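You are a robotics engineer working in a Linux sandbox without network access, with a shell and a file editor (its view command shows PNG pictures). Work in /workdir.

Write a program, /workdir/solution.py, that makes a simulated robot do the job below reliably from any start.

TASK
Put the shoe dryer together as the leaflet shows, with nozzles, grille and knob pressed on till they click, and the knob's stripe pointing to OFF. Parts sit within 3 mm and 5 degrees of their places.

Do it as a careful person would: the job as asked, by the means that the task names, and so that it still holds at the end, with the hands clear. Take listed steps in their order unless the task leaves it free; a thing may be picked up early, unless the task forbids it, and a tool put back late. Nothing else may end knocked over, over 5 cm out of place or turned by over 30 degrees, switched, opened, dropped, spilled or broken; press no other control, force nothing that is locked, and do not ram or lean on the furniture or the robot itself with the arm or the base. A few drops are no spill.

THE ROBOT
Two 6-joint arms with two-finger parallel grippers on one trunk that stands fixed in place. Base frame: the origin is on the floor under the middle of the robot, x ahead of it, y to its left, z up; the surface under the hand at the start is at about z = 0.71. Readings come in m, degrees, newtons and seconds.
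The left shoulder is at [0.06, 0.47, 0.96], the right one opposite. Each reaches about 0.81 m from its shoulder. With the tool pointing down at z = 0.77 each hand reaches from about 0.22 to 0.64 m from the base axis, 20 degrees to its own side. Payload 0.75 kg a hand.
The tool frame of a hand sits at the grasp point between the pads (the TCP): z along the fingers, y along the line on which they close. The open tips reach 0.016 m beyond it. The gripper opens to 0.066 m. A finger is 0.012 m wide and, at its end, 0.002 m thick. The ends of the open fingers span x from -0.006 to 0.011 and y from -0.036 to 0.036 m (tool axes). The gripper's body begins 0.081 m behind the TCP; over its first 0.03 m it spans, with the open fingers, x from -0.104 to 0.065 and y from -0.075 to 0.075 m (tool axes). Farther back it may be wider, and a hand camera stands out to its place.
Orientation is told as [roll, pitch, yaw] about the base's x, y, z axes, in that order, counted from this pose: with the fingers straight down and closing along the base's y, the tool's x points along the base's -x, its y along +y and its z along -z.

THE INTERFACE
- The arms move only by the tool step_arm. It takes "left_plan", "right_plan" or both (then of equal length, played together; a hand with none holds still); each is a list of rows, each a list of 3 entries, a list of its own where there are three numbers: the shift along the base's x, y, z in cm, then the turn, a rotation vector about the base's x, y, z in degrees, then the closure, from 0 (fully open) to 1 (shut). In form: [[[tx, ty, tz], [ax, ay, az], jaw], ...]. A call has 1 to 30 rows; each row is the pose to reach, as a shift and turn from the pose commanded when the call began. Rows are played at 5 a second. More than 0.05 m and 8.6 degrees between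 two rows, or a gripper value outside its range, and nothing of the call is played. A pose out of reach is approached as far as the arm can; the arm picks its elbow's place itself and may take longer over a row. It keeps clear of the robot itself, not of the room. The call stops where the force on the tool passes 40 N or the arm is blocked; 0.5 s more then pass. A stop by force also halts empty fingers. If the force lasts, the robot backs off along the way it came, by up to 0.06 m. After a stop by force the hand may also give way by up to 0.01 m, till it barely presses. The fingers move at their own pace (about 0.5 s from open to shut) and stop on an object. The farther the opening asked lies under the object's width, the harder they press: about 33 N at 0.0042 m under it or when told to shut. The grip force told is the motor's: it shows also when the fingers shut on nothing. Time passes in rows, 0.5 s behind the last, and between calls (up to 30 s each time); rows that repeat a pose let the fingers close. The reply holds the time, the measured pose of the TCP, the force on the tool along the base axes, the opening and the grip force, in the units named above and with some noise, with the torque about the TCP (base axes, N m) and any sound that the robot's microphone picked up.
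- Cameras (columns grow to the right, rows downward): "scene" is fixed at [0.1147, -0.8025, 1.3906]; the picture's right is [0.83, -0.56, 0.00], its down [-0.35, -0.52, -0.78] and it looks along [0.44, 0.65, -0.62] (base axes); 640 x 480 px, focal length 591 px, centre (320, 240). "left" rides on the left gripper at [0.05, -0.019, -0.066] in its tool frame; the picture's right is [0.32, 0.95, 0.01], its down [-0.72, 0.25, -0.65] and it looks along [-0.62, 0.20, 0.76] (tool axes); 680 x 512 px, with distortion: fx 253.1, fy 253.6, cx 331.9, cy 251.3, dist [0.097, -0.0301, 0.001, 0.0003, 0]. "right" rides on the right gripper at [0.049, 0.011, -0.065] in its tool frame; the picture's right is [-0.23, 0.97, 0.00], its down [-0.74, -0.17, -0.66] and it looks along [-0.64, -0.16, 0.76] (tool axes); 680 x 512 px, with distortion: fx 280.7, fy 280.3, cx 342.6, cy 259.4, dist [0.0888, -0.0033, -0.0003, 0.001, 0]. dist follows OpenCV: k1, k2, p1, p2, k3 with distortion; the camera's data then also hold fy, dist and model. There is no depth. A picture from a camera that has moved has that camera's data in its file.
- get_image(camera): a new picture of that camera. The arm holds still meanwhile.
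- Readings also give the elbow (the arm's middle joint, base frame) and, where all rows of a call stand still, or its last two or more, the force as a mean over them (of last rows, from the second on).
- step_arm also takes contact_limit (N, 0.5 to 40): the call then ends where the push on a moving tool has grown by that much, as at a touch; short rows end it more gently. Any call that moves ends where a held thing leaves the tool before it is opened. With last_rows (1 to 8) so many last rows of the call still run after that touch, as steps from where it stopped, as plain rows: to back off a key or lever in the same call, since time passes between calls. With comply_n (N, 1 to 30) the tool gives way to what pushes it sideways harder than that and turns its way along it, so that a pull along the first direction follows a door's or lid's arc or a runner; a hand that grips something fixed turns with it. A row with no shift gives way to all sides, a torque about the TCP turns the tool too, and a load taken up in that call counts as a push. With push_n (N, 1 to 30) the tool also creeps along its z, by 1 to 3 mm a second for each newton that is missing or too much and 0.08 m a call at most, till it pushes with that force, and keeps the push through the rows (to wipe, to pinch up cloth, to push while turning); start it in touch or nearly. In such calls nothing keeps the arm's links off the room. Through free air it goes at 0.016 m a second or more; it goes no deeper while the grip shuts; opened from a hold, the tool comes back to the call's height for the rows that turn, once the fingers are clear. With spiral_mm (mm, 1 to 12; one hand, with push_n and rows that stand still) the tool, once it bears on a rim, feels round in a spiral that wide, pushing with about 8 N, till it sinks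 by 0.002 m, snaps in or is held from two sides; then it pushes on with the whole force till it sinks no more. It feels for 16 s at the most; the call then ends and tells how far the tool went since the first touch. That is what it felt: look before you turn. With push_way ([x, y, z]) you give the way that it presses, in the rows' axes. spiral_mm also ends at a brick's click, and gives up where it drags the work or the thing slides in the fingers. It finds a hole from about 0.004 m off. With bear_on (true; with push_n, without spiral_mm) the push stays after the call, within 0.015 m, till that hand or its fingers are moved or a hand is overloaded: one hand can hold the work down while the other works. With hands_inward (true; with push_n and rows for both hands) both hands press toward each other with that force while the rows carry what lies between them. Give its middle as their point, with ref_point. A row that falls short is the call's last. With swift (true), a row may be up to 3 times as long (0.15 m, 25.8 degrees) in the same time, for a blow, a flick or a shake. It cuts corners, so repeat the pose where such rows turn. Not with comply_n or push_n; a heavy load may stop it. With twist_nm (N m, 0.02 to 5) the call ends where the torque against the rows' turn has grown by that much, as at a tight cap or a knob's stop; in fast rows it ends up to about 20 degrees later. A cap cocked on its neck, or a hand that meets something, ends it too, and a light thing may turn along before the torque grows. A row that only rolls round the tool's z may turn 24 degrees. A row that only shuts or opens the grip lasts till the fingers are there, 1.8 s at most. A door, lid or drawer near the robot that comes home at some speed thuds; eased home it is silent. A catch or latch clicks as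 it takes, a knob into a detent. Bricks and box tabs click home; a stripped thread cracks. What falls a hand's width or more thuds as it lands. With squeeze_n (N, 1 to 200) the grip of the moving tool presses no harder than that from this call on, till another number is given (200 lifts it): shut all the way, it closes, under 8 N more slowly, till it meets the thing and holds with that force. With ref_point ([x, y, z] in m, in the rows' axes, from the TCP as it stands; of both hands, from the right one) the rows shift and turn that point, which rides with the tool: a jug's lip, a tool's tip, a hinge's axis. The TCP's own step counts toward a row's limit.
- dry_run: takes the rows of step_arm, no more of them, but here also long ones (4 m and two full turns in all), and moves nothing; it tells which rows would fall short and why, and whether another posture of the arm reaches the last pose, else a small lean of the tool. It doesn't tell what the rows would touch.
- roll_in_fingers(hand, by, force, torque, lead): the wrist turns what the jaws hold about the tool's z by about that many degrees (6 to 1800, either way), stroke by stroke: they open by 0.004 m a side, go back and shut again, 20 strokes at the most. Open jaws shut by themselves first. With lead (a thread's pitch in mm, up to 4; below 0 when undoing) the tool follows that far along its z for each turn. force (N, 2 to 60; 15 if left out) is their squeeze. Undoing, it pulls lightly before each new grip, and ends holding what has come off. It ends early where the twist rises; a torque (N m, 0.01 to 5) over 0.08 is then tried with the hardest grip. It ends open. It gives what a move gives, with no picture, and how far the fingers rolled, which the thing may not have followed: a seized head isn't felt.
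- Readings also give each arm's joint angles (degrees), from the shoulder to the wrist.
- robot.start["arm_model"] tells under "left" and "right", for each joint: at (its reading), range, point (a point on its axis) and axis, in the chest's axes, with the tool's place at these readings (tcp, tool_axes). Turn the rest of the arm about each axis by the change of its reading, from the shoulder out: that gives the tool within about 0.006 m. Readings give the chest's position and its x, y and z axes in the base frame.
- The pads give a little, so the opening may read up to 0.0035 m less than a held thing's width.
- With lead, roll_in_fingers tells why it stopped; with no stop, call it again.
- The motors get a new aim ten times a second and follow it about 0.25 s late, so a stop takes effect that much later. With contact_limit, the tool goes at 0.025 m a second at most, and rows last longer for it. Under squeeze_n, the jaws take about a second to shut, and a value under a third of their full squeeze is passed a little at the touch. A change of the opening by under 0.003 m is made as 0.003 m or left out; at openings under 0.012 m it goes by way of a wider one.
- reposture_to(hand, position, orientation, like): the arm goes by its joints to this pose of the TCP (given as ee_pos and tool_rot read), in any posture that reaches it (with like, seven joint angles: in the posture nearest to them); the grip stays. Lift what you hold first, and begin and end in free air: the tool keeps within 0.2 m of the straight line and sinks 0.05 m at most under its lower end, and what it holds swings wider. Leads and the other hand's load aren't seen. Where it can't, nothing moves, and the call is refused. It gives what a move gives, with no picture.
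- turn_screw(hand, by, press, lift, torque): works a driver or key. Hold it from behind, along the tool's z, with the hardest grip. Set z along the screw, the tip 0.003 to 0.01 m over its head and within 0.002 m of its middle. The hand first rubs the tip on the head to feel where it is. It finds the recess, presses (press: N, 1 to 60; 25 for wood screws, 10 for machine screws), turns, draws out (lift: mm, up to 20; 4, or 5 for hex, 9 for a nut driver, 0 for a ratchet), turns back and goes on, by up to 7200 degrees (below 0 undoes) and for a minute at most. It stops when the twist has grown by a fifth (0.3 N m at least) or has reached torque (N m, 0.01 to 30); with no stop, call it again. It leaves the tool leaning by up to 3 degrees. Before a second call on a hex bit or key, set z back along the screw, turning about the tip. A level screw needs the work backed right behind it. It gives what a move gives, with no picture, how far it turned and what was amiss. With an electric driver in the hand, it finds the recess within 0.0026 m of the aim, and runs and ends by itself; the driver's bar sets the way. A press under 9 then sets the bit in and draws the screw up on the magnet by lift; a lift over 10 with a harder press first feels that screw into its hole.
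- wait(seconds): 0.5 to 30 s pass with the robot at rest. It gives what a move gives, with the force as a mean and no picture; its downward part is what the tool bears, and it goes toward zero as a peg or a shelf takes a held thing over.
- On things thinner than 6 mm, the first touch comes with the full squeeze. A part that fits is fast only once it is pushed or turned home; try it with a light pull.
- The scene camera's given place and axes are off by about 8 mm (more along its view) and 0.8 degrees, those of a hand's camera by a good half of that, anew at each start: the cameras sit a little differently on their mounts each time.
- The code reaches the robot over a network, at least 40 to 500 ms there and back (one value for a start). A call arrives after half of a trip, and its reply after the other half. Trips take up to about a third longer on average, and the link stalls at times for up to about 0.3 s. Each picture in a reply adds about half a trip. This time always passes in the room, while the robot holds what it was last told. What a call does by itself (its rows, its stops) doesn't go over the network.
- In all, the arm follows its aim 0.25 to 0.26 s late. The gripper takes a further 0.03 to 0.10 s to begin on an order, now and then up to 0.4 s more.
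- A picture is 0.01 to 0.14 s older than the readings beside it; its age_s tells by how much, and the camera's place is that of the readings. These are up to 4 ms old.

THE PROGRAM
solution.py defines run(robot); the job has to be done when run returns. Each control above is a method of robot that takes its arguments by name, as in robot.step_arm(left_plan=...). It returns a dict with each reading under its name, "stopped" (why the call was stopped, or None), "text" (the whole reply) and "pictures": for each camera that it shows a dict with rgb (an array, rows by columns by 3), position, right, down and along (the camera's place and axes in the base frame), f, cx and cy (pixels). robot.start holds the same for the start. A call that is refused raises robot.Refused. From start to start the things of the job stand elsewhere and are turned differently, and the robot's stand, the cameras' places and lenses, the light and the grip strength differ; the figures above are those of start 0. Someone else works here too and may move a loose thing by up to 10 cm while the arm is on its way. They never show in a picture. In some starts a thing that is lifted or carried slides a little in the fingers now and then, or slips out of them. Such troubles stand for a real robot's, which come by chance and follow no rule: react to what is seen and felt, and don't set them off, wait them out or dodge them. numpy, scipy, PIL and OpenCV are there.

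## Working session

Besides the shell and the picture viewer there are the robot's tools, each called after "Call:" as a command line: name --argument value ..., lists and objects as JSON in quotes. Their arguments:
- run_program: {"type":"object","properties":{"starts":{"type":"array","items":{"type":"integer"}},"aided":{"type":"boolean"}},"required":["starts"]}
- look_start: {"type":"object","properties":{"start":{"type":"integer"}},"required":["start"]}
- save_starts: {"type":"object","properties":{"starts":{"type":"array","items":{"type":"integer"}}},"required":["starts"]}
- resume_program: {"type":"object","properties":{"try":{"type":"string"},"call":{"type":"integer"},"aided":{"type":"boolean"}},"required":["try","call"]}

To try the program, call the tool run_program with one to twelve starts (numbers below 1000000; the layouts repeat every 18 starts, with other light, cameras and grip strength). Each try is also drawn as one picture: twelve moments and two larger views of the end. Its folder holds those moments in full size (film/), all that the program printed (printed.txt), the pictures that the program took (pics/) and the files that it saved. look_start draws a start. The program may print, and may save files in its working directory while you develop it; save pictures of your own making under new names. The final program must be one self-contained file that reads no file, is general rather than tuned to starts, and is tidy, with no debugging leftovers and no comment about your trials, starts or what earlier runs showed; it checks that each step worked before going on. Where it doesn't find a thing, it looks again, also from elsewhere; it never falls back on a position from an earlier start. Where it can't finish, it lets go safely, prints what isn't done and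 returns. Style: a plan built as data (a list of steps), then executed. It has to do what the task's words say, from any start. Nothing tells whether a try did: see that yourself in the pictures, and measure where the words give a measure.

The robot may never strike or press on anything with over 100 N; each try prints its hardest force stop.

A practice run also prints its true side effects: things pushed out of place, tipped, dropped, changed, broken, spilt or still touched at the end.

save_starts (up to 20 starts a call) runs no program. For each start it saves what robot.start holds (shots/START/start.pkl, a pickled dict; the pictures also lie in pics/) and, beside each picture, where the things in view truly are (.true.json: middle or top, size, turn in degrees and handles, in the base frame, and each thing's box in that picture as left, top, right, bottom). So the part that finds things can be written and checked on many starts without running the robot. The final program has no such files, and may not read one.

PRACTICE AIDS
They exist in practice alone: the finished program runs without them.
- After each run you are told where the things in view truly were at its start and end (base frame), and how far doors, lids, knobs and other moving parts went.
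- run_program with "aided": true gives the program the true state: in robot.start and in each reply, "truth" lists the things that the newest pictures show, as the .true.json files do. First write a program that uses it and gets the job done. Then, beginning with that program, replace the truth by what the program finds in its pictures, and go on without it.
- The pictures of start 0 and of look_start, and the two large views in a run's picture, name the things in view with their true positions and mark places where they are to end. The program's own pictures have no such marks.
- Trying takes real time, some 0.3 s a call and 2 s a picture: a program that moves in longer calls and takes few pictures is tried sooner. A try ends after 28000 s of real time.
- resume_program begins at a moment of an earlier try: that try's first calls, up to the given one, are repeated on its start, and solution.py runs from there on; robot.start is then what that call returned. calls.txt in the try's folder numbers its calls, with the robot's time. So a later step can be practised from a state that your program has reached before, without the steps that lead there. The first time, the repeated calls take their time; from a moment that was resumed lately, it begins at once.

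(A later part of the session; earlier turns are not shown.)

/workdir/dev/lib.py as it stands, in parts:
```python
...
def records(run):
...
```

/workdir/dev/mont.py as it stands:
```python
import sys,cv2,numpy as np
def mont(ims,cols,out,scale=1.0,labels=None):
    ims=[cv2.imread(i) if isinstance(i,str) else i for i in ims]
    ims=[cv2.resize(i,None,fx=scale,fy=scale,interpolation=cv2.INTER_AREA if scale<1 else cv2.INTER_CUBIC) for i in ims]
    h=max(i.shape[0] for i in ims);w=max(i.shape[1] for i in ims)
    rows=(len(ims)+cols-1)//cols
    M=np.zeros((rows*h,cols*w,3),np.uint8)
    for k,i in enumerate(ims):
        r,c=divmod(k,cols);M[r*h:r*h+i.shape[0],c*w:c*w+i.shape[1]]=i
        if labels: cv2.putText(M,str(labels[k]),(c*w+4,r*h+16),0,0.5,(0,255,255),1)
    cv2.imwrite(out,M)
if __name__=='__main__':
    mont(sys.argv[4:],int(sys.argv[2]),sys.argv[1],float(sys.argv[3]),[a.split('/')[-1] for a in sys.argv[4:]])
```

```bash
cd /workdir && cat src/i_fitter.py src/j_run.py
```

```text
# ---------------------------------------------------------------- handling parts

def backed_off(tool, distance):
    return shift(z=distance / 2) @ tool @ shift(z=-distance / 2)


class Handler(Scout):
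    """Takes parts, carries them and sets them down."""

    def confirm(self, arm, part, leeway):
        """Correct a part's pose by a new picture; a Setback if that doesn't show it there."""
        seen = fit(part, [arm.look()], leeway, self.room.known())
        trace("seen", (seen.centre - part.centre) / MM, angle_between(seen.pose, part.pose) / DEG, seen.match, seen.shown)  # DEV
        part.doubt(seen, patience=0 if part.seat else 2)
        if part.lost:
            raise Setback(f"the {part.kind.name} is no longer where it was")
        if seen.match > 0.22:
            part.pose = seen.pose

    def close_on(self, part, grip):
        """Close in on a part, looking as the hand comes nearer, and grip it."""
        arm, width = grip.arm, grip_width(part, grip.hold)
        self.travel(arm, arm.joints_for(backed_off(part.pose @ grip.hold, 0.07)), width + grip.slack)
        self.confirm(arm, part, [3, 3, 0.5, 1.5, 1.5, 4, 0])
        arm.move(backed_off(part.pose @ grip.hold, 0.035))
        self.confirm(arm, part, [2, 2, 0.5, 1, 1, 3, 0.5])
        for slack in (grip.slack, 4 * MM, -1.5 * MM):       # draws a finger off a neighbour that it lands on
            arm.opening = width + slack
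            if arm.settle(part.pose @ grip.hold, FINGERTIP, 1.3 * MM) < 3 * MM:
                break
        self.confirm(arm, part, [1, 1, 0.3, 0.5, 0.5, 2, 2])
        if length(arm.miss(part.pose @ grip.hold, FINGERTIP)) > 4 * MM:
            raise Setback(f"the fingers did not get round the {part.kind.name}")
        arm.work_fingers(0)
        trace("closed", arm.width / MM, width / MM)  # DEV
        if not -5.5 * MM < arm.width - width < 1.5 * MM:
            if not part.seat:
                part.lose()
            raise Setback(f"the fingers did not close on the {part.kind.name}")
        arm.hold(part, shift(*-to_local(arm.tool, part.centre)[1] * arm.tool[:3, 1]) @ part.pose)
        arm.taken_from, part.doubts = part.pose, 0

    def take(self, part, grip):
        self.close_on(part, grip)
        grip.arm.move(shift(z=0.035) @ grip.arm.tool)
        self.measure_load(grip.arm)

    def measure_load(self, arm):
        """See how the part lies in the fingers: as before, sunk by its weight, or slid some other way."""
        part, views, others, axes = arm.load, [arm.look()], self.room.known(), arm.tool[:3, :3]
        level = unit(np.cross(axes[:, 1], UP))
        still = fit(part, views, [0.4, 0.2, 0.4, 0.5, 0.8, 0.5, 1], others, axes, (5, 3))
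        sunk = best_fit(part, shift(z=np.linspace(0, -10, 5) * MM) @ part.pose, views, [1, 0.3, 2, 2, 3, 2, 0.5],
                        others, axes=np.c_[level, axes[:, 1], np.cross(level, axes[:, 1])], reaches=(5, 3))
        slid = fit(part, views, [4, 0.5, 4, 4, 8, 4, 0.5], others, axes, (18, 10, 5, 3))
        seen = (still, sunk, slid)[np.argmax([1.15 * still.match, sunk.match, 0.9 * slid.match])]
        trace("inhand", arm.held[:3, 3] / MM, still.match, sunk.match, slid.match, (seen.centre - part.centre) / MM, angle_between(seen.pose, part.pose) / DEG, arm.width / MM, "SLID" * (seen is not still))  # DEV
        keep("inhand", part.kind.name, inverse(arm.tool) @ seen.pose, part.scale, arm.held)  # DEV
        arm.hold(part, seen.pose)

    def bring_over(self, arm, goal, height):
        """Carry the part to above a goal, turned as suits the arm; gives the goal so turned."""
        part = arm.load
        goals = goal @ free_turns(part.kind)
        costs = reach_costs(self.room, arm, part, shift(z=3 * MM) @ goals @ inverse(arm.held), arm.width + LEAVING)
        if not np.isfinite(costs.min()) and goal is not arm.taken_from:
            raise Setback(f"the {part.kind.name} can't be set down as it is held")
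        goal = goals[costs.argmin()]
        self.travel(arm, arm.joints_for(shift(z=height + 0.025) @ goal @ inverse(arm.held)))
        return goal

    def let_go(self, arm, tool, point):
        arm.push(tool, point, 0)
        arm.load = None
        arm.work_fingers(arm.width + LEAVING + 2 * MM)
        arm.move(shift(z=0.02) @ backed_off(arm.tool, 0.04))

    def set_down(self, arm, goal):
        """Stand the part on the table."""
        goal = self.bring_over(arm, goal, 0.01)
        self.measure_load(arm)
        tool, middle = goal @ inverse(arm.held), arm.held[:3, 3]
        arm.move(tool, 0.15)
        for _ in range(4):
            tool = shift(z=min(0.0, arm.miss(tool, middle)[2])) @ tool
            arm.push(tool, middle, 3)
            if arm.miss(tool, middle)[2] > -2.5 * MM:
                break
        self.let_go(arm, tool, middle)

    def handiest(self, tools, costs):
        """Of tool poses with costs for each arm, the cheapest arm and pose."""
        if not np.isfinite(np.min(costs)):
            raise Setback("neither hand can get there")
        return self.arms[np.min(costs, 1).argmin()], tools[np.min(costs, 0).argmin()]

    def draw_near(self):
        """If the base stands too far off, take it by the walls of its slot and slide it nearer."""
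        room, way = self.room, self.room.base_slide(self.arms)
        if length(way) > 0.015:
            trace("DRAW", way * 100)  # DEV
            headings, leans = np.mgrid[0:360:90, -60:65:5].reshape(2, -1) * DEG
            tools = room.base.pose @ tool_pose((SLOT + 5 * UP) * MM, headings, leans) @ shift(*-FINGERTIP)
            arm, tool = self.handiest(tools, [
                reach_costs(room, arm, None, tools, 0.052) + posture_cost(arm, arm.joints_for(shift(*way) @ tools))
                for arm in self.arms])
            self.travel(arm, arm.joints_for(backed_off(tool, 0.07)), 0.052)
            arm.settle(tool, FINGERTIP, 1.3 * MM)
            arm.work_fingers(0)
            arm.move(shift(*way) @ tool, 0.12)
            room.move_dryer(shift(*arm.miss(tool, FINGERTIP)[:2]) @ room.base.pose)
            self.let_go(arm, arm.tool, FINGERTIP)
            self.check_dryer(arm)

    def free_hands(self):
        """Lift the hands straight out of the work, and stand what they hold on the table."""
        for arm in self.arms if self.room else ():
            if arm.load and (arm.load.seat or arm.dropped_load()):
                arm.load.lost, arm.load = not arm.load.seat, None
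            if arm.tool[2, 3] < self.room.table + 0.25:
                if not arm.load:
                    arm.work_fingers(arm.width + LEAVING)
                rises = np.linspace(max(0.05, self.room.table + 0.17 - arm.tool[2, 3]), 0, 8)
                tools = shift(z=rises) @ arm.tool
                arm.move(tools[np.argmax(arm.leeway(arm.joints_for(tools)) > -5 * DEG)])
        for arm in self.arms:
            if arm.load:
                self.measure_load(arm)
                self.set_down(arm, Planner(self.room, self.arms, arm.load).nearest_rest(arm))

    def recover(self):
        """After a setback: note where it came, free the hands and see where the dryer stands."""
        if self.room and self.room.parts:
            self.room.snags += [arm.tool for arm in self.arms]
            self.free_hands()
            self.check_dryer()

    def withdraw(self):
        self.free_hands()
        for arm in self.arms:
            self.park(arm)


# ---------------------------------------------------------------- fitting parts

@dataclass(eq=False)
class Seat:
    """A part's place on the base; lengths in mm."""
    kind: Kind
    at: tuple               # on the deck
    height: float           # of the part's underside over the deck
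    entry: float            # how far above that the part meets its seat
    force: float = 4        # the least push that it gets, N
    short: float = 0        # how far above home the fingers may have to let go
    tight: bool = False     # it may bind as soon as it enters
    clicks: bool = False
    part: Body = None

    def pose(self, base):
        middle = np.array(self.at) * MM + UP * (self.height * MM + self.kind.half[2])
        return base.pose @ shift(*middle * base.scale)

    def errors(self, part, base):
        """How far a part lies beside and above its place, and by what angle it is off."""
        offset = inverse(self.pose(base)) @ part.pose
        if self.kind.is_round and self.kind is not KNOB:
            angle = np.arccos(min(1, abs(offset[2, 2]) if self.kind.two_ended else offset[2, 2]))
        else:
            angle = angle_between(offset, free_turns(self.kind)).min()
        return length(offset[:2, 3]), offset[2, 3], angle

    def is_filled(self):
        return self.part is not None and self.part.seat is self

    def fill(self, part, base):
        self.part, part.seat, part.pose = part, self, self.pose(base)


# Tries at finding a seat's mouth: the offset outward from the shoulder and sideways (mm), and how much the
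# arm wavers (degrees).  An arm that is held up creeps outward, so most of them begin farther in.
PROBES = [(0, 0, 0), (0, 0, 0.4), (-2, 0, 0.5), (-1, 1.5, 0.5), (-1, -1.5, 0.5), (-3.5, 0, 0.5), (1.5, 0, 0.5),
          (-2.5, 2.5, 0.5), (-2.5, -2.5, 0.5), (0.5, 2.8, 0.5), (0.5, -2.8, 0.5)]
PUSHES = (4, 9, 14, 18, 3, 22, 26)      # N; the pause frees a part that has jammed


class Fitter(Handler):
    """Puts parts on the dryer."""

    def choose(self, seats):
        """Share the parts among the seats; gives part, grip and seat for the most awkward pair."""
        parts = self.room.loose(seats[0].kind)
        goals = [shift(z=seat.short * MM) @ seat.pose(self.room.base) for seat in seats]
        grips = [[*map(Planner(self.room, self.arms, part).first_leg, goals)] for part in parts]
        pairings = ([(part, row[k], seats[k]) for part, row, k in zip(parts, grips, order)]
                    for order in itertools.permutations(range(len(seats))))
        pairs = min(pairings, key=lambda pairs: sum(min(grip.cost, 99) for _, grip, _ in pairs))
        pairs = [pair for pair in pairs if np.isfinite(pair[1].cost)]
        if not pairs:
            for part in parts:
                part.lose()
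            raise Setback(f"no {seats[0].kind.name} within reach was found")
        return max(pairs, key=lambda pair: pair[1].cost)

    def line_up(self, arm, goal):
        """Measure the part in the fingers; gives the tool's pose that puts it at a goal, and the part's foot."""
        self.measure_load(arm)
        home = goal @ inverse(arm.held)
        return home, to_local(home, goal[:3, 3] - UP * arm.load.half[2])

    def enter(self, arm, goal, seat):
        """Feel the part into the mouth of its seat; gives the tool's pose at home and the part's foot."""
        entry = seat.entry * MM * self.room.base.scale
        outward = unit((goal[:3, 3] - arm.shoulder) * [1, 1, 0]) * MM
        for out, aside, sway in PROBES:
            arm.move(shift(z=entry + 13 * MM) @ goal @ inverse(arm.held), 0.2)
            home, foot = self.line_up(arm, goal)
            tried = shift(*out * outward + aside * np.cross(UP, outward)) @ home
            arm.settle(shift(z=entry + 3.5 * MM) @ tried, foot, 1 * MM)
            arm.feel_down(shift(z=entry - 3.5 * MM) @ tried, sway * DEG)
            trace("dip", sway, arm.miss(home, foot) / MM - UP * entry / MM)  # DEV
            if arm.miss(home, foot)[2] > entry - 4 * MM:
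                arm.bear_down(tried, foot, (2, 6, 11) if seat.tight and sway else (2, 6), entry - 4 * MM)
            if arm.miss(home, foot)[2] < entry - 4 * MM or arm.clicked():
                return tried, foot
        raise Setback(f"the {arm.load.kind.name} does not find its seat")

    def drive_home(self, arm, goal, seat):
        """Enter the seat and push the part home; if it sticks, see whether it has cocked, and right it."""
        home, foot = self.enter(arm, goal, seat)
        if arm.miss(home, foot)[2] > 12 * MM:
            arm.move(shift(z=3 * MM) @ home, 0.12)
        enough = (-6 if seat.clicks else seat.short + 1.5) * MM
        for _ in range(3):
            arm.bear_down(home, foot, PUSHES, enough, seat.force)
            if arm.clicked() or arm.miss(home, foot)[2] < enough:
                break
            arm.push(home, foot, 0)
            home, foot = self.line_up(arm, goal)
            trace("STUCK", arm.miss(home, foot) / MM, angle_between(home, arm.tool) / DEG)  # DEV
            arm.push(home, foot, 0)
        self.let_go(arm, home, foot)

    def insert(self, arm, seat):
        """Put the part that an arm holds on its seat."""
        def hover():
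            goal = shift(z=seat.short * MM) @ seat.pose(self.room.base)
            return shift(z=-seat.short * MM) @ self.bring_over(arm, goal, (seat.entry + 15) * MM)

        part, goal = arm.load, hover()
        if self.sight_dryer([arm.look()])[1] > 2 * MM:
            self.check_dryer(self.other(arm))
            goal = hover()
        arm.heard = ""
        try:
            self.drive_home(arm, goal, seat)
        finally:
            if arm.clicked():
                seat.fill(part, self.room.base)

    def press_top(self, part, seat):
        """Press a part home with the tips of shut fingers."""
        headings, leans, spins = np.mgrid[0:360:15, 0:55:5, 0:360:90].reshape(3, -1) * DEG
        tools = tool_pose(part.centre + UP * part.half[2], headings, leans, spins) @ shift(*-FINGERTIP)
        arm, tool = self.handiest(tools, [reach_costs(self.room, arm, part, tools, 0.0) + 2 * leans ** 2
                                          for arm in self.arms])
        self.travel(arm, arm.joints_for(shift(z=0.045) @ tool))
        arm.work_fingers(0)
        arm.settle(shift(z=7 * MM) @ tool, FINGERTIP, 1.3 * MM)
        arm.heard = ""
        arm.bear_down(tool, FINGERTIP, (3, 10, 16, 21, 25, 28))
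        if arm.clicked():
            seat.fill(part, self.room.base)
        arm.push(tool, FINGERTIP, 0)
        arm.move(shift(z=0.045) @ tool)

    def inspect(self, arm, part, seat):
        """See how a part sits: squarely on its seat, unless another pose fits clearly better."""
        room, views = self.room, self.look_round(arm, part.centre, 0.17, 2)
        dryer, moved = self.sight_dryer(views)
        if moved > 3 * MM:
            self.check_dryer(arm)
        elif moved > 1 * MM:
            room.move_dryer(dryer.pose)
        places = seat.pose(room.base) @ free_turns(part.kind)
        place = places[angle_between(places, part.pose).argmin()]
        square = best_fit(part, shift(z=np.array([0, 5, 10]) * MM) @ place, views,
                          [0.7, 0.7, 2, 0.4, 0.4, 6, 0], room.known())
        askew = best_fit(part, [part.pose, *shift(z=seat.entry * MM / 2) @ place @ wobbles(part.kind)[:5]],
                         views, RESTING, room.known())
        seen = square if part.seat else likelier(square, askew)
        part.pose = seen.pose
        trace("RESULT", part.kind.name, np.array(seat.errors(part, room.base)) / [MM, MM, DEG], square.match, askew.match, np.array(seat.errors(askew, room.base)) / [MM, MM, DEG])  # DEV
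        if seen.match < (0.1 if part.seat else 0.22):
            part.lose()
            raise Setback(f"the {part.kind.name} is not on its seat")
        return seat.errors(part, room.base)

    def secure(self, arm, part, seat):
        """Check a part that was put on its seat, and press it once more if it is not home."""
        aside, above, angle = self.inspect(arm, part, seat)
        if not part.seat and aside < 5 * MM and (seat.clicks or above > 1.5 * MM) and part.kind not in (CUP, PIPE):
            self.press_top(part, seat)
            aside, above, angle = self.inspect(arm, part, seat)
        in_place = aside < 2.5 * MM and above < 2.2 * MM and angle < 4.5 * DEG
        if part.seat or (in_place and not seat.clicks):
            seat.fill(part, self.room.base)
        elif in_place and part.kind is NOZZLE:
            self.take_back(part, seat)
        else:
            raise Setback(f"the {part.kind.name} does not sit right")

    def take_back(self, nozzle, seat):
        """A nozzle that is home and won't click is on a pipe's wrong end: lift it off, to turn the pipe over."""
        self.take(nozzle, Planner(self.room, self.arms, nozzle).in_place(nozzle.pose))
        pipe = next(pipe for pipe in self.room.seated(PIPE) if pipe.seat.at == seat.at)
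        pipe.seat, pipe.pose = None, pipe.pose @ turn("x", np.pi)
        raise Setback("a nozzle does not click on this end of its pipe")

    def mount(self, *seats):
        """Bring one part onto one of the seats, or to a place from which it can get there."""
        self.seek_parts(seats[0].kind)
        self.draw_near()
        part, grip, seat = self.choose(seats)
        trace("====", part.kind.name, grip.arm.side, "lean", np.arccos(-grip.hold[2, 2]) / DEG, "cost", grip.cost, "seat" if grip.direct else "relay")  # DEV
        planned = part.pose
        if not self.examine(grip.arm, part):
            return
        if length(part.centre - planned[:3, 3]) > 3 * MM or angle_between(part.pose, planned) > 5 * DEG:
            grip = Planner(self.room, self.arms, part).first_leg(shift(z=seat.short * MM) @ seat.pose(self.room.base))
            trace("replanned", grip.arm.side, grip.cost, grip.direct)  # DEV
        if np.isfinite(grip.cost):
            self.take(part, grip)
            if grip.direct:
                self.insert(grip.arm, seat)
                self.secure(grip.arm, part, seat)
                self.room.snags.clear()
            else:
                self.set_down(grip.arm, grip.goal)

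    def turn_off(self):
        """Check that the knob's stripe points to OFF, and turn the knob if it doesn't."""
        knob = self.room.seated(KNOB)[0]
        for tolerance in (2, 2.5, 3, 4):
            if self.inspect(self.nearest(knob.centre), knob, knob.seat)[2] < tolerance * DEG:
                return
            off = knob.seat.pose(self.room.base)
            grip = Planner(self.room, self.arms, knob).in_place(off)
            self.close_on(knob, grip)
            lack = twist_of(off @ inverse(knob.pose))[5]
            trace("TURN", lack / DEG)  # DEV
            grip.arm.move(knob.pose @ turn("z", lack) @ inverse(grip.arm.held), 0.15)
            self.let_go(grip.arm, grip.arm.tool, FINGERTIP)
        raise Setback("the knob's stripe does not come to OFF")


# ---------------------------------------------------------------- the plan

@dataclass
class Step:
    """An action of the Fitter; it is repeated, with the seats that are still free, until it has worked."""
    name: str
    action: callable
    seats: list = ()
    tries: int = 0
    setbacks: int = 0       # since it last worked

    def free_seats(self):
        return [seat for seat in self.seats if not seat.is_filled()]

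    def is_done(self):
        return not self.free_seats() if self.seats else self.tries and not self.setbacks

    def is_hopeless(self):
        return self.setbacks >= 9 or self.tries >= 6 + 6 * len(self.seats)


def make_plan():
    """The leaflet's steps in their order."""
    return [
        Step("find the base and the parts", Fitter.survey),
        Step("scent cartridge into its slot", Fitter.mount, [Seat(CARTRIDGE, SLOT, 0.3, 13.5, force=22, tight=True)]),
        Step("air filter into its well", Fitter.mount, [Seat(FILTER, WELL, 0, 10, short=4)]),
        Step("knob onto its shaft", Fitter.mount, [Seat(KNOB, SHAFT, 0.4, 8.5, tight=True, clicks=True)]),
        Step("knob's stripe to OFF", Fitter.turn_off),
        Step("grille over the filter", Fitter.mount, [Seat(GRILLE, WELL, 0.1, 10, clicks=True)]),
        Step("drip cups round the sockets", Fitter.mount, [Seat(CUP, at, 0.5, 28.3) for at in SOCKETS]),
        Step("air pipes into the sockets", Fitter.mount, [Seat(PIPE, at, 0.6, 28) for at in SOCKETS]),
        Step("nozzles onto the pipes", Fitter.mount,
             [Seat(NOZZLE, at, 102.4, 13, tight=True, clicks=True) for at in SOCKETS]),
        Step("look the dryer over", Fitter.check_dryer),
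    ]


def attempt(robot, action, *arguments):
    """Try an action; tells whether it ran to its end."""
    try:
        action(*arguments)
    except (Setback, robot.Refused) as setback:
        print("Setback:", setback)
        trace("SETBACK", setback)  # DEV
        return False
    return True


def run(robot):
    fitter, plan = Fitter(robot), make_plan()
    undone = plan
    while undone and not undone[0].is_hopeless():
        step = undone[0]
        worked = attempt(robot, step.action, fitter, *step.free_seats())
        step.tries, step.setbacks = step.tries + 1, 0 if worked else step.setbacks + 1
        if not worked and not any(attempt(robot, fitter.recover) for _ in range(4)):
            break
        undone = [step for step in plan if not step.is_done()]
    if not any(attempt(robot, fitter.withdraw) for _ in range(3)):
        print("The hands could not be taken clear.")
    print("Not done: " + "; ".join(step.name for step in undone) if undone else "The shoe dryer is assembled.")
```

```bash
cd /workdir && cat > dev/t_tilt.py <<'E'
from lib import *
for run in sys.argv[1:]:
    R=records(os.path.basename(run));last=[]
    for i,(n,kw,r) in enumerate(R):
        if isinstance(r,dict) and r.get('truth') and n=='get_image': last.append((i,r['truth']))
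    print(os.path.basename(run),len(R))
    for i,T in last[-4:]:
        for t in T:
            if 'tilt' in t and min(t['tilt'],180-t['tilt'])>=2.5: print('   ',i,{k:v for k,v in t.items() if k not in('box',)})
E
cd dev && python t_tilt.py ../runs/017_start68 ../runs/014_start{53,102,50} 2>&1 | cut -c1-300
```

```text
017_start68 663
    652 {'name': 'air nozzle', 'centre': [0.524, -0.109, 0.892], 'size': [0.037, 0.037, 0.046], 'yaw': -82.0, 'tilt': 4, 'foot_top_z': [0.868, 0.917]}
    655 {'name': 'air nozzle', 'centre': [0.524, -0.109, 0.892], 'size': [0.037, 0.037, 0.046], 'yaw': -82.0, 'tilt': 4, 'foot_top_z': [0.868, 0.917]}
    657 {'name': 'air nozzle', 'centre': [0.524, -0.109, 0.892], 'size': [0.037, 0.037, 0.046], 'yaw': -82.0, 'tilt': 4, 'foot_top_z': [0.868, 0.917]}
    659 {'name': 'air nozzle', 'centre': [0.524, -0.109, 0.892], 'size': [0.037, 0.037, 0.046], 'yaw': -82.0, 'tilt': 4, 'foot_top_z': [0.868, 0.917]}
014_start53 664
    657 {'name': 'air nozzle', 'centre': [0.502, 0.013, 0.892], 'size': [0.037, 0.037, 0.046], 'yaw': 34.0, 'tilt': 4, 'foot_top_z': [0.868, 0.917]}
    660 {'name': 'air nozzle', 'centre': [0.502, 0.013, 0.892], 'size': [0.037, 0.037, 0.046], 'yaw': 34.0, 'tilt': 4, 'foot_top_z': [0.868, 0.917]}
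014_start102 688
    670 {'name': 'air nozzle', 'centre': [0.513, 0.142, 0.916], 'size': [0.037, 0.037, 0.046], 'yaw': 177.0, 'tilt': 5, 'foot_top_z': [0.89, 0.941]}
014_start50 669
    648 {'name': 'air nozzle', 'centre': [0.522, -0.109, 0.892], 'size': [0.037, 0.037, 0.046], 'yaw': -110.0, 'tilt': 3, 'foot_top_z': [0.868, 0.916]}
    650 {'name': 'air nozzle', 'centre': [0.522, -0.109, 0.892], 'size': [0.037, 0.037, 0.046], 'yaw': -110.0, 'tilt': 3, 'foot_top_z': [0.868, 0.916]}
    662 {'name': 'air nozzle', 'centre': [0.523, -0.109, 0.892], 'size': [0.037, 0.037, 0.046], 'yaw': -110.0, 'tilt': 3, 'foot_top_z': [0.868, 0.916]}
    665 {'name': 'air nozzle', 'centre': [0.523, -0.109, 0.892], 'size': [0.037, 0.037, 0.046], 'yaw': -110.0, 'tilt': 3, 'foot_top_z': [0.868, 0.916]}
```

```bash
cd /workdir && cat src/f_room.py src/g_plan.py
```

```text
# ---------------------------------------------------------------- free space

# The hand as balls (x, y, z, radius) in the tool's axes; a finger's y counts outward from its pad.
FINGER_BALLS = np.array([[-1, 1, 15.5, 1.5], [6.5, 1, 15.5, 1.5], [-4, 4, 5, 3], [7, 4, 5, 3],
                         [-7, 8, -8, 5], [7.5, 8, -8, 5], [-10.5, 12, -22, 7.5], [8, 12, -22, 7.5],
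                         [-13.5, 15, -40, 11.5], [11.5, 15, -40, 11.5], [-17, 16, -60, 16],
                         [12, 16, -60, 16], [-4, 20, -88, 23]]) * MM
PALM_BALLS = np.array([[0, 35, -108, 28], [0, -35, -108, 28], [0, 0, -108, 28], [0, 0, -140, 35],
                       [0, 0, -172, 33], [-50, 0, -105, 24], [-80, 0, -107, 28], [35, 0, -100, 18]]) * MM
KIT = {PIPE: 4, NOZZLE: 4, FILTER: 1, CARTRIDGE: 1, GRILLE: 1, CUP: 4, KNOB: 1}
BOARD = 8 * MM
# The left half of the robot's trunk, as boxes: middle and half size.
TRUNK = np.array([[[0, 0, 0.4], [0.178, 0.6, 0.435]], [[0, 0.47, 0.4], [0.153, 0.075, 0.53]]])


def box_distance(beyond):
    """The distance from a box, given how far points lie beyond each pair of its faces."""
    return length(np.maximum(beyond, 0)) + np.minimum(beyond.max(-1), 0)


def arm_balls(arm, q, width, as_read=False):
    """Middles (... x n x 3) and radii of balls that cover fingers, hand and forearm."""
    fingers = FINGER_BALLS + [0, width / 2, 0, 0]
    camera = np.array([57, 15 * arm.sign, -75, 19]) * MM
    hand = np.vstack([fingers, fingers * [1, -1, 1, 1], PALM_BALLS, camera])
    elbow, wrist, tool = arm.links(q, as_read)
    forearm = np.linspace(wrist[..., :3, 3], elbow[..., :3, 3], 7, axis=-2)[..., :5, :]
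    return np.concatenate([to_world(tool, hand[:, :3]), forearm], -2), np.r_[hand[:, 3], [0.036] * 5]


def trunk_gap(arm, q, width):
    """How far postures keep from the trunk, as the robot itself reckons it."""
    middles, radii = arm_balls(arm, q, width, as_read=True)
    gaps = [box_distance(np.abs(np.abs(middles) - middle) - half) for middle, half in TRUNK]
    return (np.min(gaps, 0) - radii).min(-1)


def part_balls(body):
    """Middles and radii of balls that cover a part, in its own frame."""
    radius = body.half[:2].max()
    reach = max(0, body.half[2] - 0.6 * radius)
    count = 1 + int(np.ceil(1.5 * reach / radius))
    return np.outer(np.linspace(-reach, reach, count), UP), np.full(count, radius)


class Room:
    """What is known of the table and of all that stands on it."""

    CELL = 3 * MM

    def __init__(self, base):
        self.base, self.parts = base, []
        self.table = base.centre[2] - DECK_HEIGHT * base.scale
        self.ground = ground_grid(*WORK_AREA, self.CELL, self.table + BOARD)
        self.boards = self.flat = np.ones(self.ground.shape[:2], "u1")
        self.clutter = KDTree(np.zeros((0, 3)))
        self.gone = []          # parts as they were thought to lie before they were found anew
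        self.snags = []         # tool poses at which the present job has gone wrong

    @property
    def bodies(self):
        return [self.base, *self.parts]

    def besides(self, *bodies):
        return [body for body in self.bodies if body not in bodies]

    def known(self):
        """The bodies that pictures should show; the hands keep clear of the lost ones' places as well."""
        return [body for body in self.bodies if not body.lost]

    def loose(self, kind=None):
        return [part for part in self.parts if not part.seat and not part.lost and kind in (None, part.kind)]

    def lost(self, kind=None):
        return [part for part in self.parts if part.lost and kind in (None, part.kind)]

    def seated(self, kind=None):
        return [part for part in self.parts if part.seat and kind in (None, part.kind)]

    def missing(self, kind):
        return KIT[kind] - len(self.loose(kind) + self.seated(kind))

    def doubts_about(self, found):
        """How often a part of this kind has been missed in this place."""
        return max((old.doubts for old in self.gone + self.lost()
                    if old.kind is found.kind and length(old.centre - found.centre) < 5 * MM), default=0)

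    def note(self, found):
        """Enter a part that a search has found, in place of the nearest lost one of its kind."""
        lost = self.lost(found.kind)
        if lost:
            old = min(lost, key=lambda part: length(part.centre - found.centre))
            # A pipe's ends look alike; its top lies toward where it has fallen.
            top = old.pose[:3, 2] + old.pose[2, 2] * unit((found.centre - old.centre) * [1, 1, 0])
            if found.kind is PIPE and found.pose[:3, 2] @ top < 0:
                found.pose = found.pose @ turn("x", np.pi)
            self.parts.remove(old)
            self.gone.append(old)
        self.parts.append(found)

    def dryer(self):
        """The base and the parts that sit on it, as one body."""
        solids = [solid.shifted(to_local(self.base.pose, part.centre) / self.base.scale)
                  for part in self.seated() for solid in part.kind.solids]
        return Body(Kind("dryer", BASE.solids + solids, is_part=False), self.base.pose, self.base.scale)

    def move_dryer(self, pose):
        move = pose @ inverse(self.base.pose)
        for body in [self.base, *self.seated()]:
            body.pose = move @ body.pose

    def chart(self, views, cloud):
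        """Map the boards, the places flat enough to set a part down, and the other things."""
        def woodiness(view, plan):
            hue, saturation = hue_and_saturation(plan / view.arm.white)
            return ((np.abs(hue - 66 * DEG) < 15 * DEG) & (saturation > 0.55 * view.arm.wood)
                    & (plan[..., 0] > np.percentile(view.rgb[::8, ::8, 0], 60)))

        wood = overlay(views, self.ground, woodiness) > 0.55
        wood = ndimage.binary_opening(ndimage.binary_fill_holes(wood), iterations=6)
        patches, count = ndimage.label(wood)
        places = (np.array([body.centre for body in self.bodies]) - self.ground[0, 0])[:, 1::-1] / self.CELL
        among = cv2.fillConvexPoly(np.zeros(wood.shape, "u1"), cv2.convexHull(places.astype("i4")), 1) > 0
        self.boards = np.zeros(wood.shape, "u1")
        for patch in (patches == k + 1 for k in range(count)):
            if (patch & among).sum() > 500:
                outline = cv2.boxPoints(cv2.minAreaRect(np.argwhere(patch)[:, ::-1].astype("f4")))
                cv2.fillConvexPoly(self.boards, np.round(outline).astype("i4"), 1)
        self.flat = self.CELL * (ndimage.distance_transform_edt(self.boards)
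                                 + ndimage.distance_transform_edt(1 - self.boards)) * among
        self.boards = cv2.dilate(self.boards, np.ones((3, 3), "u1"))
        cloud = cloud[(cloud[:, 2] > self.table + 2 * BOARD) & (cloud[:, 0] > WORK_AREA[0][0] + 0.05)]
        cloud = cloud[np.min([body.distance(cloud) for body in self.bodies], 0) > 0.012]
        company = KDTree(cloud).query_ball_point(cloud, 0.015, return_length=True)
        self.clutter = KDTree(cloud[company >= 8])

    def floor(self, points):
        """The height of the table or board under points."""
        cells = (points - self.ground[0, 0])[..., 1::-1] / self.CELL
        return self.table + BOARD * sample(self.boards, cells)

    def gaps(self, points, bodies):
        """The distance of points from the table and the given bodies."""
        gaps = points[..., 2] - self.floor(points)
        for body in bodies:
            near = length(points - body.centre) < length(body.half) + 0.07
            if near.any():
                local = np.abs(to_local(body.pose, points[near]))
                if body.kind.is_round:
                    local = np.c_[length(local[:, :2]), np.zeros(len(local)), local[:, 2]]
                gaps[near] = np.minimum(gaps[near], body.distance(points[near]) if body.kind is BASE
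                                        else box_distance(local - body.half))
        return gaps

    def clutter_gaps(self, points):
        """The distance of points from features seen on other things; a rough guide only."""
        return self.clutter.query(points, distance_upper_bound=0.08)[0] - 0.01

    def crowding(self, arm, q, width, bodies):
        """A cost for postures that come close to things; infinite where they would touch."""
        middles, radii = arm_balls(arm, q, width)
        wanted = np.minimum(4 * MM + 0.7 * radii, 0.018)
        room = (self.gaps(middles, bodies) - radii) / wanted
        tightest = np.minimum(room.min(-1), trunk_gap(arm, q, width) / 0.017)
        rough = np.clip(1 - (self.clutter_gaps(middles) - radii) / wanted, 0, 1).max(-1)
        return np.where(tightest > 0.2, 4 * np.clip(1 - tightest, 0, 1) ** 2 + 2 * rough ** 2, np.inf)

    def wariness(self, tools):
        """A cost for tool poses that are like those at which something went wrong."""
        return sum(2 * np.exp(-(angle_between(tools, snag) / (15 * DEG)) ** 2)
                   * (length((tools - snag)[..., :3, 3]) < 0.08) for snag in self.snags)

    def route(self, arm, goal):
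        """Postures that lead the arm, with what it holds, over everything to a goal."""
        load, width = arm.load, arm.width if arm.load else arm.opening

        def lifted(q, height):
            reach = length((arm.tool_at(q)[:3, 3] - arm.shoulder)[:2])
            angle = height / max(reach, 0.3)
            return np.clip(q + angle * np.array([0, -1.5, 0.5, 0, 0.8, 0]), JOINT_LOW, JOINT_HIGH)

        def strain(corners):
            q = resampled(np.array([arm.q, *corners]), 61)
            middles, radii = arm_balls(arm, q, width)
            if load:
                own, sizes = part_balls(load)
                carried = to_world(arm.tool_at(q) @ arm.held, own)
                middles, radii = np.concatenate([middles, carried], 1), np.r_[radii, sizes]
            gaps = np.minimum(self.gaps(middles, self.besides(load)), self.clutter_gaps(middles) + 0.01) - radii
            gone = np.minimum(gaps[0] + 0.3 * length(middles - middles[0]),
                              gaps[-1] + 0.3 * length(middles - middles[-1]))
            shortfall = np.maximum(np.minimum(gone - 3 * MM, 0.03) - gaps, 0)
            return shortfall.max() + 3 * sum(max(0, min(each[[0, -1]].min(), 0.012) - each.min())
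                                             for each in (gaps, trunk_gap(arm, q, width)))

        routes = []
        for out, back in sorted(itertools.product((0, 0.04, 0.09, 0.15, 0.22), repeat=2), key=sum):
            corners = [lifted(q, height) for q, height in ((arm.q, out), (goal, back)) if height] + [goal]
            routes.append((strain(corners), len(routes), corners))
            if routes[-1][0] == 0:
                break
        if min(routes)[0] > 0.002: trace("route", min(routes)[0] / MM, min(routes)[1])  # DEV
        return min(routes)[2]

    def spots(self, part, count):
        """Flat, roomy places for setting a part down, some way apart."""
        cells = self.ground[::3, ::3][self.flat[::3, ::3] > length(part.half) + 8 * MM]
        raised = cells + 0.02 * UP
        room = np.min([self.clutter_gaps(raised), *(body.distance(raised) for body in self.besides(part))], 0)
        worth = np.where(room > length(part.half) + 0.015,
                         np.minimum(room, 0.09) - 0.25 * np.abs(cells[:, 1]) - 0.1 * np.abs(cells[:, 0] - 0.35), -1)
        spots = []
        while len(spots) < count and len(worth) and worth.max() > -1:
            spots.append(cells[worth.argmax()])
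            worth[length(cells - spots[-1]) < 0.06] = -1
        return [np.r_[spot[:2], self.floor(spot)] for spot in spots]

    def base_slide(self, arms):
        """The free shift of the base that brings its sockets within easy reach; none if they are in reach."""
        ways = np.mgrid[-12:1, -10:11, :1].reshape(3, -1).T * 0.01
        sockets = to_world(self.base.pose, np.array(SOCKETS) * MM) + ways[:, None]
        reach = np.min([length((sockets - arm.shoulder)[..., :2]) for arm in arms], 0).max(-1)
        corners = np.c_[CORNERS * (self.base.half[:2] + 5 * MM), np.full(5, 4 * MM - 2 * self.base.half[2])]
        outline = to_world(self.base.pose, resampled(corners, 81))
        if reach[length(ways).argmin()] > 0.715:
            for way in ways[np.argsort(5 * np.maximum(reach - 0.69, 0) + length(ways))]:
                swept = outline + np.linspace(0, way, 12)[:, None]
                free = np.minimum(self.gaps(swept, self.loose()), self.clutter_gaps(swept + 0.02 * UP)) > 0
                if (free >= free[0]).all():
                    return way
        return np.zeros(3)


# ---------------------------------------------------------------- choosing grips

# Where on its axis a part is gripped, and how far the fingertips reach past that point, in mm.
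GRIPPING = {CARTRIDGE: [(8, 6), (5, 2.5)], FILTER: [(3.5, 4)], KNOB: [(3, 6)], GRILLE: [(3, 6)],
            CUP: [(2.5, 5)], PIPE: [(38, 7), (15, 7)], NOZZLE: [(-3, 7), (-3, 3.5)]}
FINGERTIP = np.array([2.6, 0, 17]) * MM
TAKING, LEAVING = 16 * MM, 9 * MM       # how much wider than a part the fingers open
RELAY_COST = 2.0


@dataclass(eq=False)
class Grip:
    """How an arm takes a part, and what that costs."""
    cost: float
    arm: Arm = None
    hold: np.ndarray = None     # the tool's pose in the part's frame
    goal: np.ndarray = None     # where the part is to go
    slack: float = TAKING       # how much wider than the part the fingers open
    direct: bool = True         # whether the goal is its seat


def symmetries(kind):
    """The turns that leave a part's outer shape as it is."""
    spins = turn("z", np.arange(0, 360, 10 if kind.is_round else 180) * DEG)
    return np.concatenate([spins, turn("x", np.pi) @ spins]) if kind.two_ended else spins


def free_turns(kind):
    """The turns that make no difference to a part at all; the knob's stripe allows none."""
    return symmetries(kind)[:1 if kind is KNOB else None]


def holds(part):
    """Tool poses for gripping a part by its sides, apart from its symmetries, and their costs."""
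    leans = (np.arange(-110, 111, 5) if part.kind.two_ended else np.arange(-180, 180, 6)) * DEG
    ends = np.where(np.abs(leans) > 111 * DEG, -1, 1)
    sides = (0,) if part.kind.is_round else (np.pi / 2, 0)
    poses = [turn("z", side) @ shift(z=np.minimum(height, ends * height) * MM) @ turn("y", np.pi - leans)
             @ shift(*UP * bite * MM - FINGERTIP) for height, bite in GRIPPING[part.kind] for side in sides]
    return np.concatenate(poses), np.concatenate([0.4 * k + 0.5 * np.sin(leans) ** 2 for k in range(len(poses))])


def grip_width(part, hold):
    return 2 * (part.half[0] if part.kind.is_round else np.abs(hold[..., :3, 1]) @ part.half)


def posture_cost(arm, q):
    """Postures near the ends of the joints' ranges are clumsy."""
    margins = np.minimum(q - JOINT_LOW, JOINT_HIGH - q) / (np.array([10, 10, 22, 30, 22, 20]) * DEG)
    return np.where(arm.leeway(q) > 0, 2 * (np.clip(1 - margins, 0, 1) ** 2).sum(-1)
                    + 0.05 * q[..., 3] ** 2 + 0.02 * q[..., 5] ** 2, np.inf)


def reach_costs(room, arm, part, tools, opening):
    """The cost of having the open tool at poses round a part, and of coming there from above and behind."""
    stations = arm.joints_for(np.stack([tools, shift(z=0.045) @ tools, tools @ shift(z=-0.045)]))
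    costs = posture_cost(arm, stations)
    costs = costs[0] + 0.2 * costs[1:].sum(0)
    openings = np.broadcast_to(np.round(opening, 4), costs.shape)
    for width in np.unique(openings):
        for q, weight in zip(stations, (1, 0.3, 0.3)):
            able = np.isfinite(costs) & (openings == width)
            if able.any():
                costs[able] += weight * room.crowding(arm, q[able], width, room.besides(part))
    return costs + 0.5 * np.arccos(np.clip(-tools[..., 2, 2], -1, 1)) ** 2 + room.wariness(tools)


def viewpoints(room, arm, point, distance, count):
    """Postures from which the arm's camera sees a place between its fingers, from different sides."""
    headings, leans, spins = np.mgrid[0:360:20, 5:60:10, 0:360:30].reshape(3, -1) * DEG
    eye, sight = np.array([0.05, 0, -0.066]), np.array([-0.26, 0, 0.97])
    tools = tool_pose(point, headings, leans, spins) @ shift(*-(eye + distance * sight))
    q, sights = arm.joints_for(tools), tools[:, :3, :3] @ sight
    costs = posture_cost(arm, q) + 3 * (1 + sights[:, 2]) + room.wariness(tools)
    able = np.isfinite(costs)
    middles, radii = arm_balls(arm, q[able], OPENING)
    gaps = (np.minimum(room.gaps(middles, room.bodies), room.clutter_gaps(middles)) - radii).min(-1)
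    costs[able] += np.where(np.minimum(gaps, trunk_gap(arm, q[able], OPENING)) > 0.02, 0, np.inf)
    lines = point - sights[able, None] * np.linspace(0.06, 0.14, 7)[:, None]
    costs[able] += 3 * np.clip(1 - room.gaps(lines, room.bodies).min(-1) / 0.025, 0, 1)
    chosen = []
    while len(chosen) < count and np.isfinite(costs.min()):
        chosen.append(costs.argmin())
        costs += 4 * np.exp(-(length(sights - sights[chosen[-1]]) / 0.4) ** 2)
    if not chosen and distance > 0.45:
        raise Setback(f"the {arm.side} arm can't get a view of that place")
    return q[chosen] if chosen else viewpoints(room, arm, point, distance + 0.08, count)


class Planner:
    """Weighs the ways of getting one part to a place, in one go or by way of the table."""

    def __init__(self, room, arms, part):
        self.room, self.arms, self.part = room, arms, part
        plain, self.hold_costs = holds(part)
        self.holds = symmetries(part.kind)[:, None] @ plain
        self.tables = {}
        self.spots = room.spots(part, 8)
        yaws = np.arange(0, 360, 90) if part.kind is KNOB else np.arange(0, 180, 180 if part.kind.is_round else 30)
        upright = [*turn("z", yaws * DEG)]
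        self.stance_sets = upright, upright + [stance for stance in stances(part.kind) if stance[2, 2] < 0.5]

    def costs_at(self, arm, pose, slack):
        key = arm.side, pose.tobytes(), slack
        if key not in self.tables:
            opening = np.minimum(OPENING, grip_width(self.part, self.holds) + slack)
            self.tables[key] = reach_costs(self.room, arm, self.part, pose @ self.holds, opening)
        return self.tables[key]

    def carry(self, source, goal):
        """The best grip for taking the part from one pose to another."""
        grips = []
        for arm, (slack, risk) in itertools.product(self.arms, ((TAKING, 0), (LEAVING, 1))):
            take, put = self.costs_at(arm, source, slack), self.costs_at(arm, goal, LEAVING)
            total = take + (put if self.part.kind is KNOB else put.min(0)) + self.hold_costs
            best = np.unravel_index(total.argmin(), total.shape)
            grips.append(Grip(total[best] + risk, arm, self.holds[best], goal, slack))
        return min(grips, key=lambda grip: grip.cost)

    def in_place(self, goal):
        """A grip that serves both where the part is and at a goal, with no stop between."""
        grip = self.carry(self.part.pose, goal)
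        if not np.isfinite(grip.cost):
            raise Setback(f"neither hand can get at the {self.part.kind.name}")
        return grip

    def rests(self, attitudes):
        """Poses in which the part can be set down for another grip."""
        return [shift(*spot + UP * self.part.moved_to(stance).depth()) @ stance
                for spot in self.spots for stance in attitudes]

    def nearest_rest(self, arm):
        """The best pose for setting the part down as the arm holds it now, or else where it came from."""
        for attitudes in self.stance_sets:
            rests = self.rests(attitudes)
            costs = [reach_costs(self.room, arm, self.part, rest @ free_turns(self.part.kind) @ inverse(arm.held),
                                 arm.width + LEAVING).min() for rest in rests]
            if np.isfinite(min(costs, default=np.inf)):
                return rests[np.argmin(costs)]
        return arm.taken_from

    def cheapest(self, source, goal, rests, stops):
        """The grip that begins the cheapest way to a goal with so many stops at the most."""
        best = self.carry(source, goal)
        for rest in rests if stops and best.cost > RELAY_COST else ():
            leg = self.carry(source, rest)
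            if leg.cost + RELAY_COST < best.cost:
                leg.cost += RELAY_COST + self.cheapest(rest, goal, rests, stops - 1).cost
                leg.direct = False
                best = min(best, leg, key=lambda grip: grip.cost)
        return best

    def first_leg(self, goal):
        """The grip to begin with; a part is laid on its side only where nothing else will do."""
        for stops, attitudes in enumerate(self.stance_sets, 1):
            best = self.cheapest(self.part.pose, goal, self.rests(attitudes), stops)
            if np.isfinite(best.cost) or not np.isfinite(self.carry(goal, goal).cost):
                break
        return best
```

```bash
cd /workdir && cat src/h_scout.py; ls runs/017_start68
```

```text
# ---------------------------------------------------------------- looking about

# Poses of the right tool for the first pictures: x, y, z, then heading, lean and facing in degrees.
SURVEY = [(0.30, -0.12, 0.98, 0, 0, 30), (0.49, -0.08, 0.91, 0, 20, 20), (0.42, -0.13, 0.94, -60, 35, 130),
          (0.36, -0.41, 0.92, -60, 40, 110), (0.43, -0.51, 0.92, -50, 15, 120), (0.36, -0.36, 0.93, 40, 25, 40),
          (0.50, -0.36, 0.96, 180, 10, 10), (0.44, -0.39, 0.93, 40, 35, -110), (0.47, -0.15, 0.94, 110, 40, -60),
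          (0.38, -0.13, 0.94, 140, 45, 10), (0.50, -0.40, 0.96, 110, 40, -50), (0.39, -0.38, 0.91, 160, 35, 0),
          (0.33, -0.44, 0.97, 110, 40, -30)]
ROUGH_TABLE = 0.71


class Scout:
    """Takes the arms through free air and keeps what is known of the room up to date."""

    def __init__(self, robot):
        self.arms = [Arm(robot, side) for side in ("left", "right")]
        self.room = None

    def other(self, arm):
        return self.arms[arm is self.arms[0]]

    def nearest(self, point):
        return min(self.arms, key=lambda arm: length(arm.shoulder - point))

    def park(self, arm):
        goal = arm.joints_for(tool_pose([0.33, -0.55 * arm.sign, 1.02], -15 * DEG * arm.sign, 10 * DEG))
        arm.regain_aim()
        if np.abs(arm.q - goal).max() > 8 * DEG:
            arm.follow(self.room.route(arm, goal) if self.room else [goal])

    def travel(self, arm, goal, opening=OPENING):
        """Take an arm to a posture, with the other arm out of the way."""
        if arm.leeway(goal) < -5.5 * DEG:
            raise Setback(f"the {arm.side} arm can't reach that far")
        self.park(self.other(arm))
        arm.regain_aim()
        if not arm.load:
            arm.opening = min(opening, OPENING)
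        arm.follow(self.room.route(arm, goal), 0.6 if arm.load else 0.9)

    def look_round(self, arm, point, distance, count):
        views = []
        for q in viewpoints(self.room, arm, point, distance, count):
            self.travel(arm, q)
            views.append(arm.look())
        return views

    def sweep(self):
        """Pictures of the whole table, by both arms."""
        views = []
        for arm in self.arms:
            self.park(arm)
        for arm in self.arms:
            for x, y, z, *angles in SURVEY:
                heading, lean, facing = np.array(angles) * DEG * [arm.sign, 1, arm.sign]
                arm.follow([arm.joints_for(tool_pose([x, y * arm.sign, z], heading, lean, heading - facing))])
                views.append(arm.look())
            self.park(arm)
            balance_colours(arm, views)
        return views

    def survey(self):
        """Calibrate the robot, then find the base, the parts and the free space."""
        views, calibration = self.sweep(), Calibration(self.arms)
        calibration.add(views, ROUGH_TABLE + 0.02)
        calibration.solve()
        self.room = Room(find_dryer(Body(BASE, np.eye(4), 1.0), views, ROUGH_TABLE, [12, 12, 10, 1, 1, 6, 3]))
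        close = [view for arm in self.arms for view in self.look_round(arm, self.room.base.centre, 0.23, 3)]
        calibration.add(close, ROUGH_TABLE + 0.02)
        miss = calibration.solve()
        views += close
        base = fit(self.room.base, best_views(views, self.room.base.centre, 16, 0.05), [12, 12, 10, 1, 1, 6, 3])
        trace("base", miss, base.match, base.centre, base.scale)  # DEV
        if miss > 0.6 or fit(base, close, [1, 1, 1, 0, 0, 1, 0]).match < 0.45:
            raise Setback("the pictures of the base don't agree")
        level = shift(*base.centre) @ turn("z", np.arctan2(base.pose[1, 0], base.pose[0, 0]))
        calibration.reframe(level @ inverse(base.pose))
        self.room = Room(base.moved_to(level))
        self.find_parts(views, 0.27)
        self.room.chart(views, calibration.cloud())
        keep("room", [a.errors for a in self.arms], [(b.kind.name, b.pose, b.scale) for b in self.room.bodies], self.room.boards, self.room.flat, self.room.clutter)  # DEV

    def find_parts(self, views, least):
        """Search pictures for the missing parts: on the table, and lost ones on the base as well."""
        room, base = self.room, self.room.base
        table = Search(views, room.table, base.scale)
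        on_base = [Search(views, base.centre[2] + rise, base.scale, (base.centre[:2] - 0.15, (0.3, 0.3)))
                   for rise in (0, 0.02, 0.1)]
        for kind in filter(room.missing, KIT):
            lost = room.lost(kind)
            candidates = [found for search in [table, *on_base][:None if lost else 1]
                          for found in search.candidates(kind, room.known(), lost)]
            for found, _ in candidates:
                found.doubts = room.doubts_about(found)
            for found in surest(candidates, room.known(), room.missing(kind), least):
                trace("found", kind.name, found.centre * 100, round(np.arccos(found.pose[2, 2]) / DEG), found.match)  # DEV
                room.note(found)

    def seek_parts(self, kind):
        """Look for lost parts round their last places and, for a kind that is needed, over the whole table."""
        room = self.room
        for part in room.lost():
            if part in room.parts:
                near = np.r_[np.clip(part.centre[:2], (0.25, -0.55), (0.62, 0.55)), room.table + 0.03]
                self.find_parts(self.look_round(self.nearest(near), near, 0.25, 5), 0.42)
        if room.missing(kind):
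            views = []
            for arm, x, y in itertools.product(self.arms, (0.3, 0.45, 0.62), (0.05, 0.25, 0.45)):
                views += self.look_round(arm, np.array([x, -y * arm.sign, room.table]), 0.28, 2)
            for part in room.loose():
                part.lost = True
            self.find_parts(views, 0.27)

    def examine(self, arm, part):
        """Look closely at a loose part and at the others round it; tells whether all are in their places."""
        room, views = self.room, self.look_round(arm, part.centre, 0.17, 2)
        around = [other for other in room.loose() if other is not part]
        seen = likelier(fit(part, views, [5, 5, 2, 1, 1, 8, 0], room.known()),
                        best_fit(part, part.pose @ wobbles(part.kind), views, RESTING, room.known()))
        trace("examined", (seen.centre - part.centre) / MM, angle_between(seen.pose, part.pose) / DEG, np.arccos(min(1, seen.pose[2, 2])) / DEG, seen.match, seen.shown)  # DEV
        part.doubt(seen, 0.33)
        if seen.match > 0.33:
            part.pose = seen.pose
        for other in around:
            near = [view for view in views if length(view.eye - other.centre) < 0.35]
            if near:
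                other.doubt(fit(other, near, [3, 3, 1, 2, 2, 6, 0], room.known()), 0.15)
        return not any(other.lost for other in [part, *around])

    def sight_dryer(self, views):
        """The dryer as pictures show it, and how far its sockets have moved; infinite if it doesn't show."""
        dryer = self.room.dryer()
        seen = fit(dryer, views, [3, 3, 0, 0, 0, 1, 0], self.room.loose())
        sockets = np.array(SOCKETS) * MM
        moved = length(to_world(seen.pose, sockets) - to_world(dryer.pose, sockets)).max()
        trace("dryer", moved / MM, seen.match, seen.shown)  # DEV
        return seen, moved if seen.match > 0.38 else np.inf

    def check_dryer(self, arm=None):
        """Look at the dryer from all round: find it again if it was moved, and see that its parts are on it."""
        room = self.room
        views = self.look_round(arm or self.nearest(room.base.centre), room.base.centre, 0.27, 4)
        seen, moved = self.sight_dryer(views)
        if np.isinf(moved):
            seen = find_dryer(room.dryer(), views, room.table, [12, 12, 0, 0, 0, 6, 0])
        if moved > 1 * MM:
            room.move_dryer(seen.pose)
        trace("review", np.array([fit(part, views, [1, 1, 1, 1, 1, 2, 0], room.known()).match for part in room.seated()]))  # DEV
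        for part in room.seated():
            part.doubt(fit(part, views, [1, 1, 1, 1, 1, 2, 0], room.known()), 0.12)


calls.txt
film
film.png
keep.pkl
log.txt
pics
printed.txt
rec.pkl
solution.py
```

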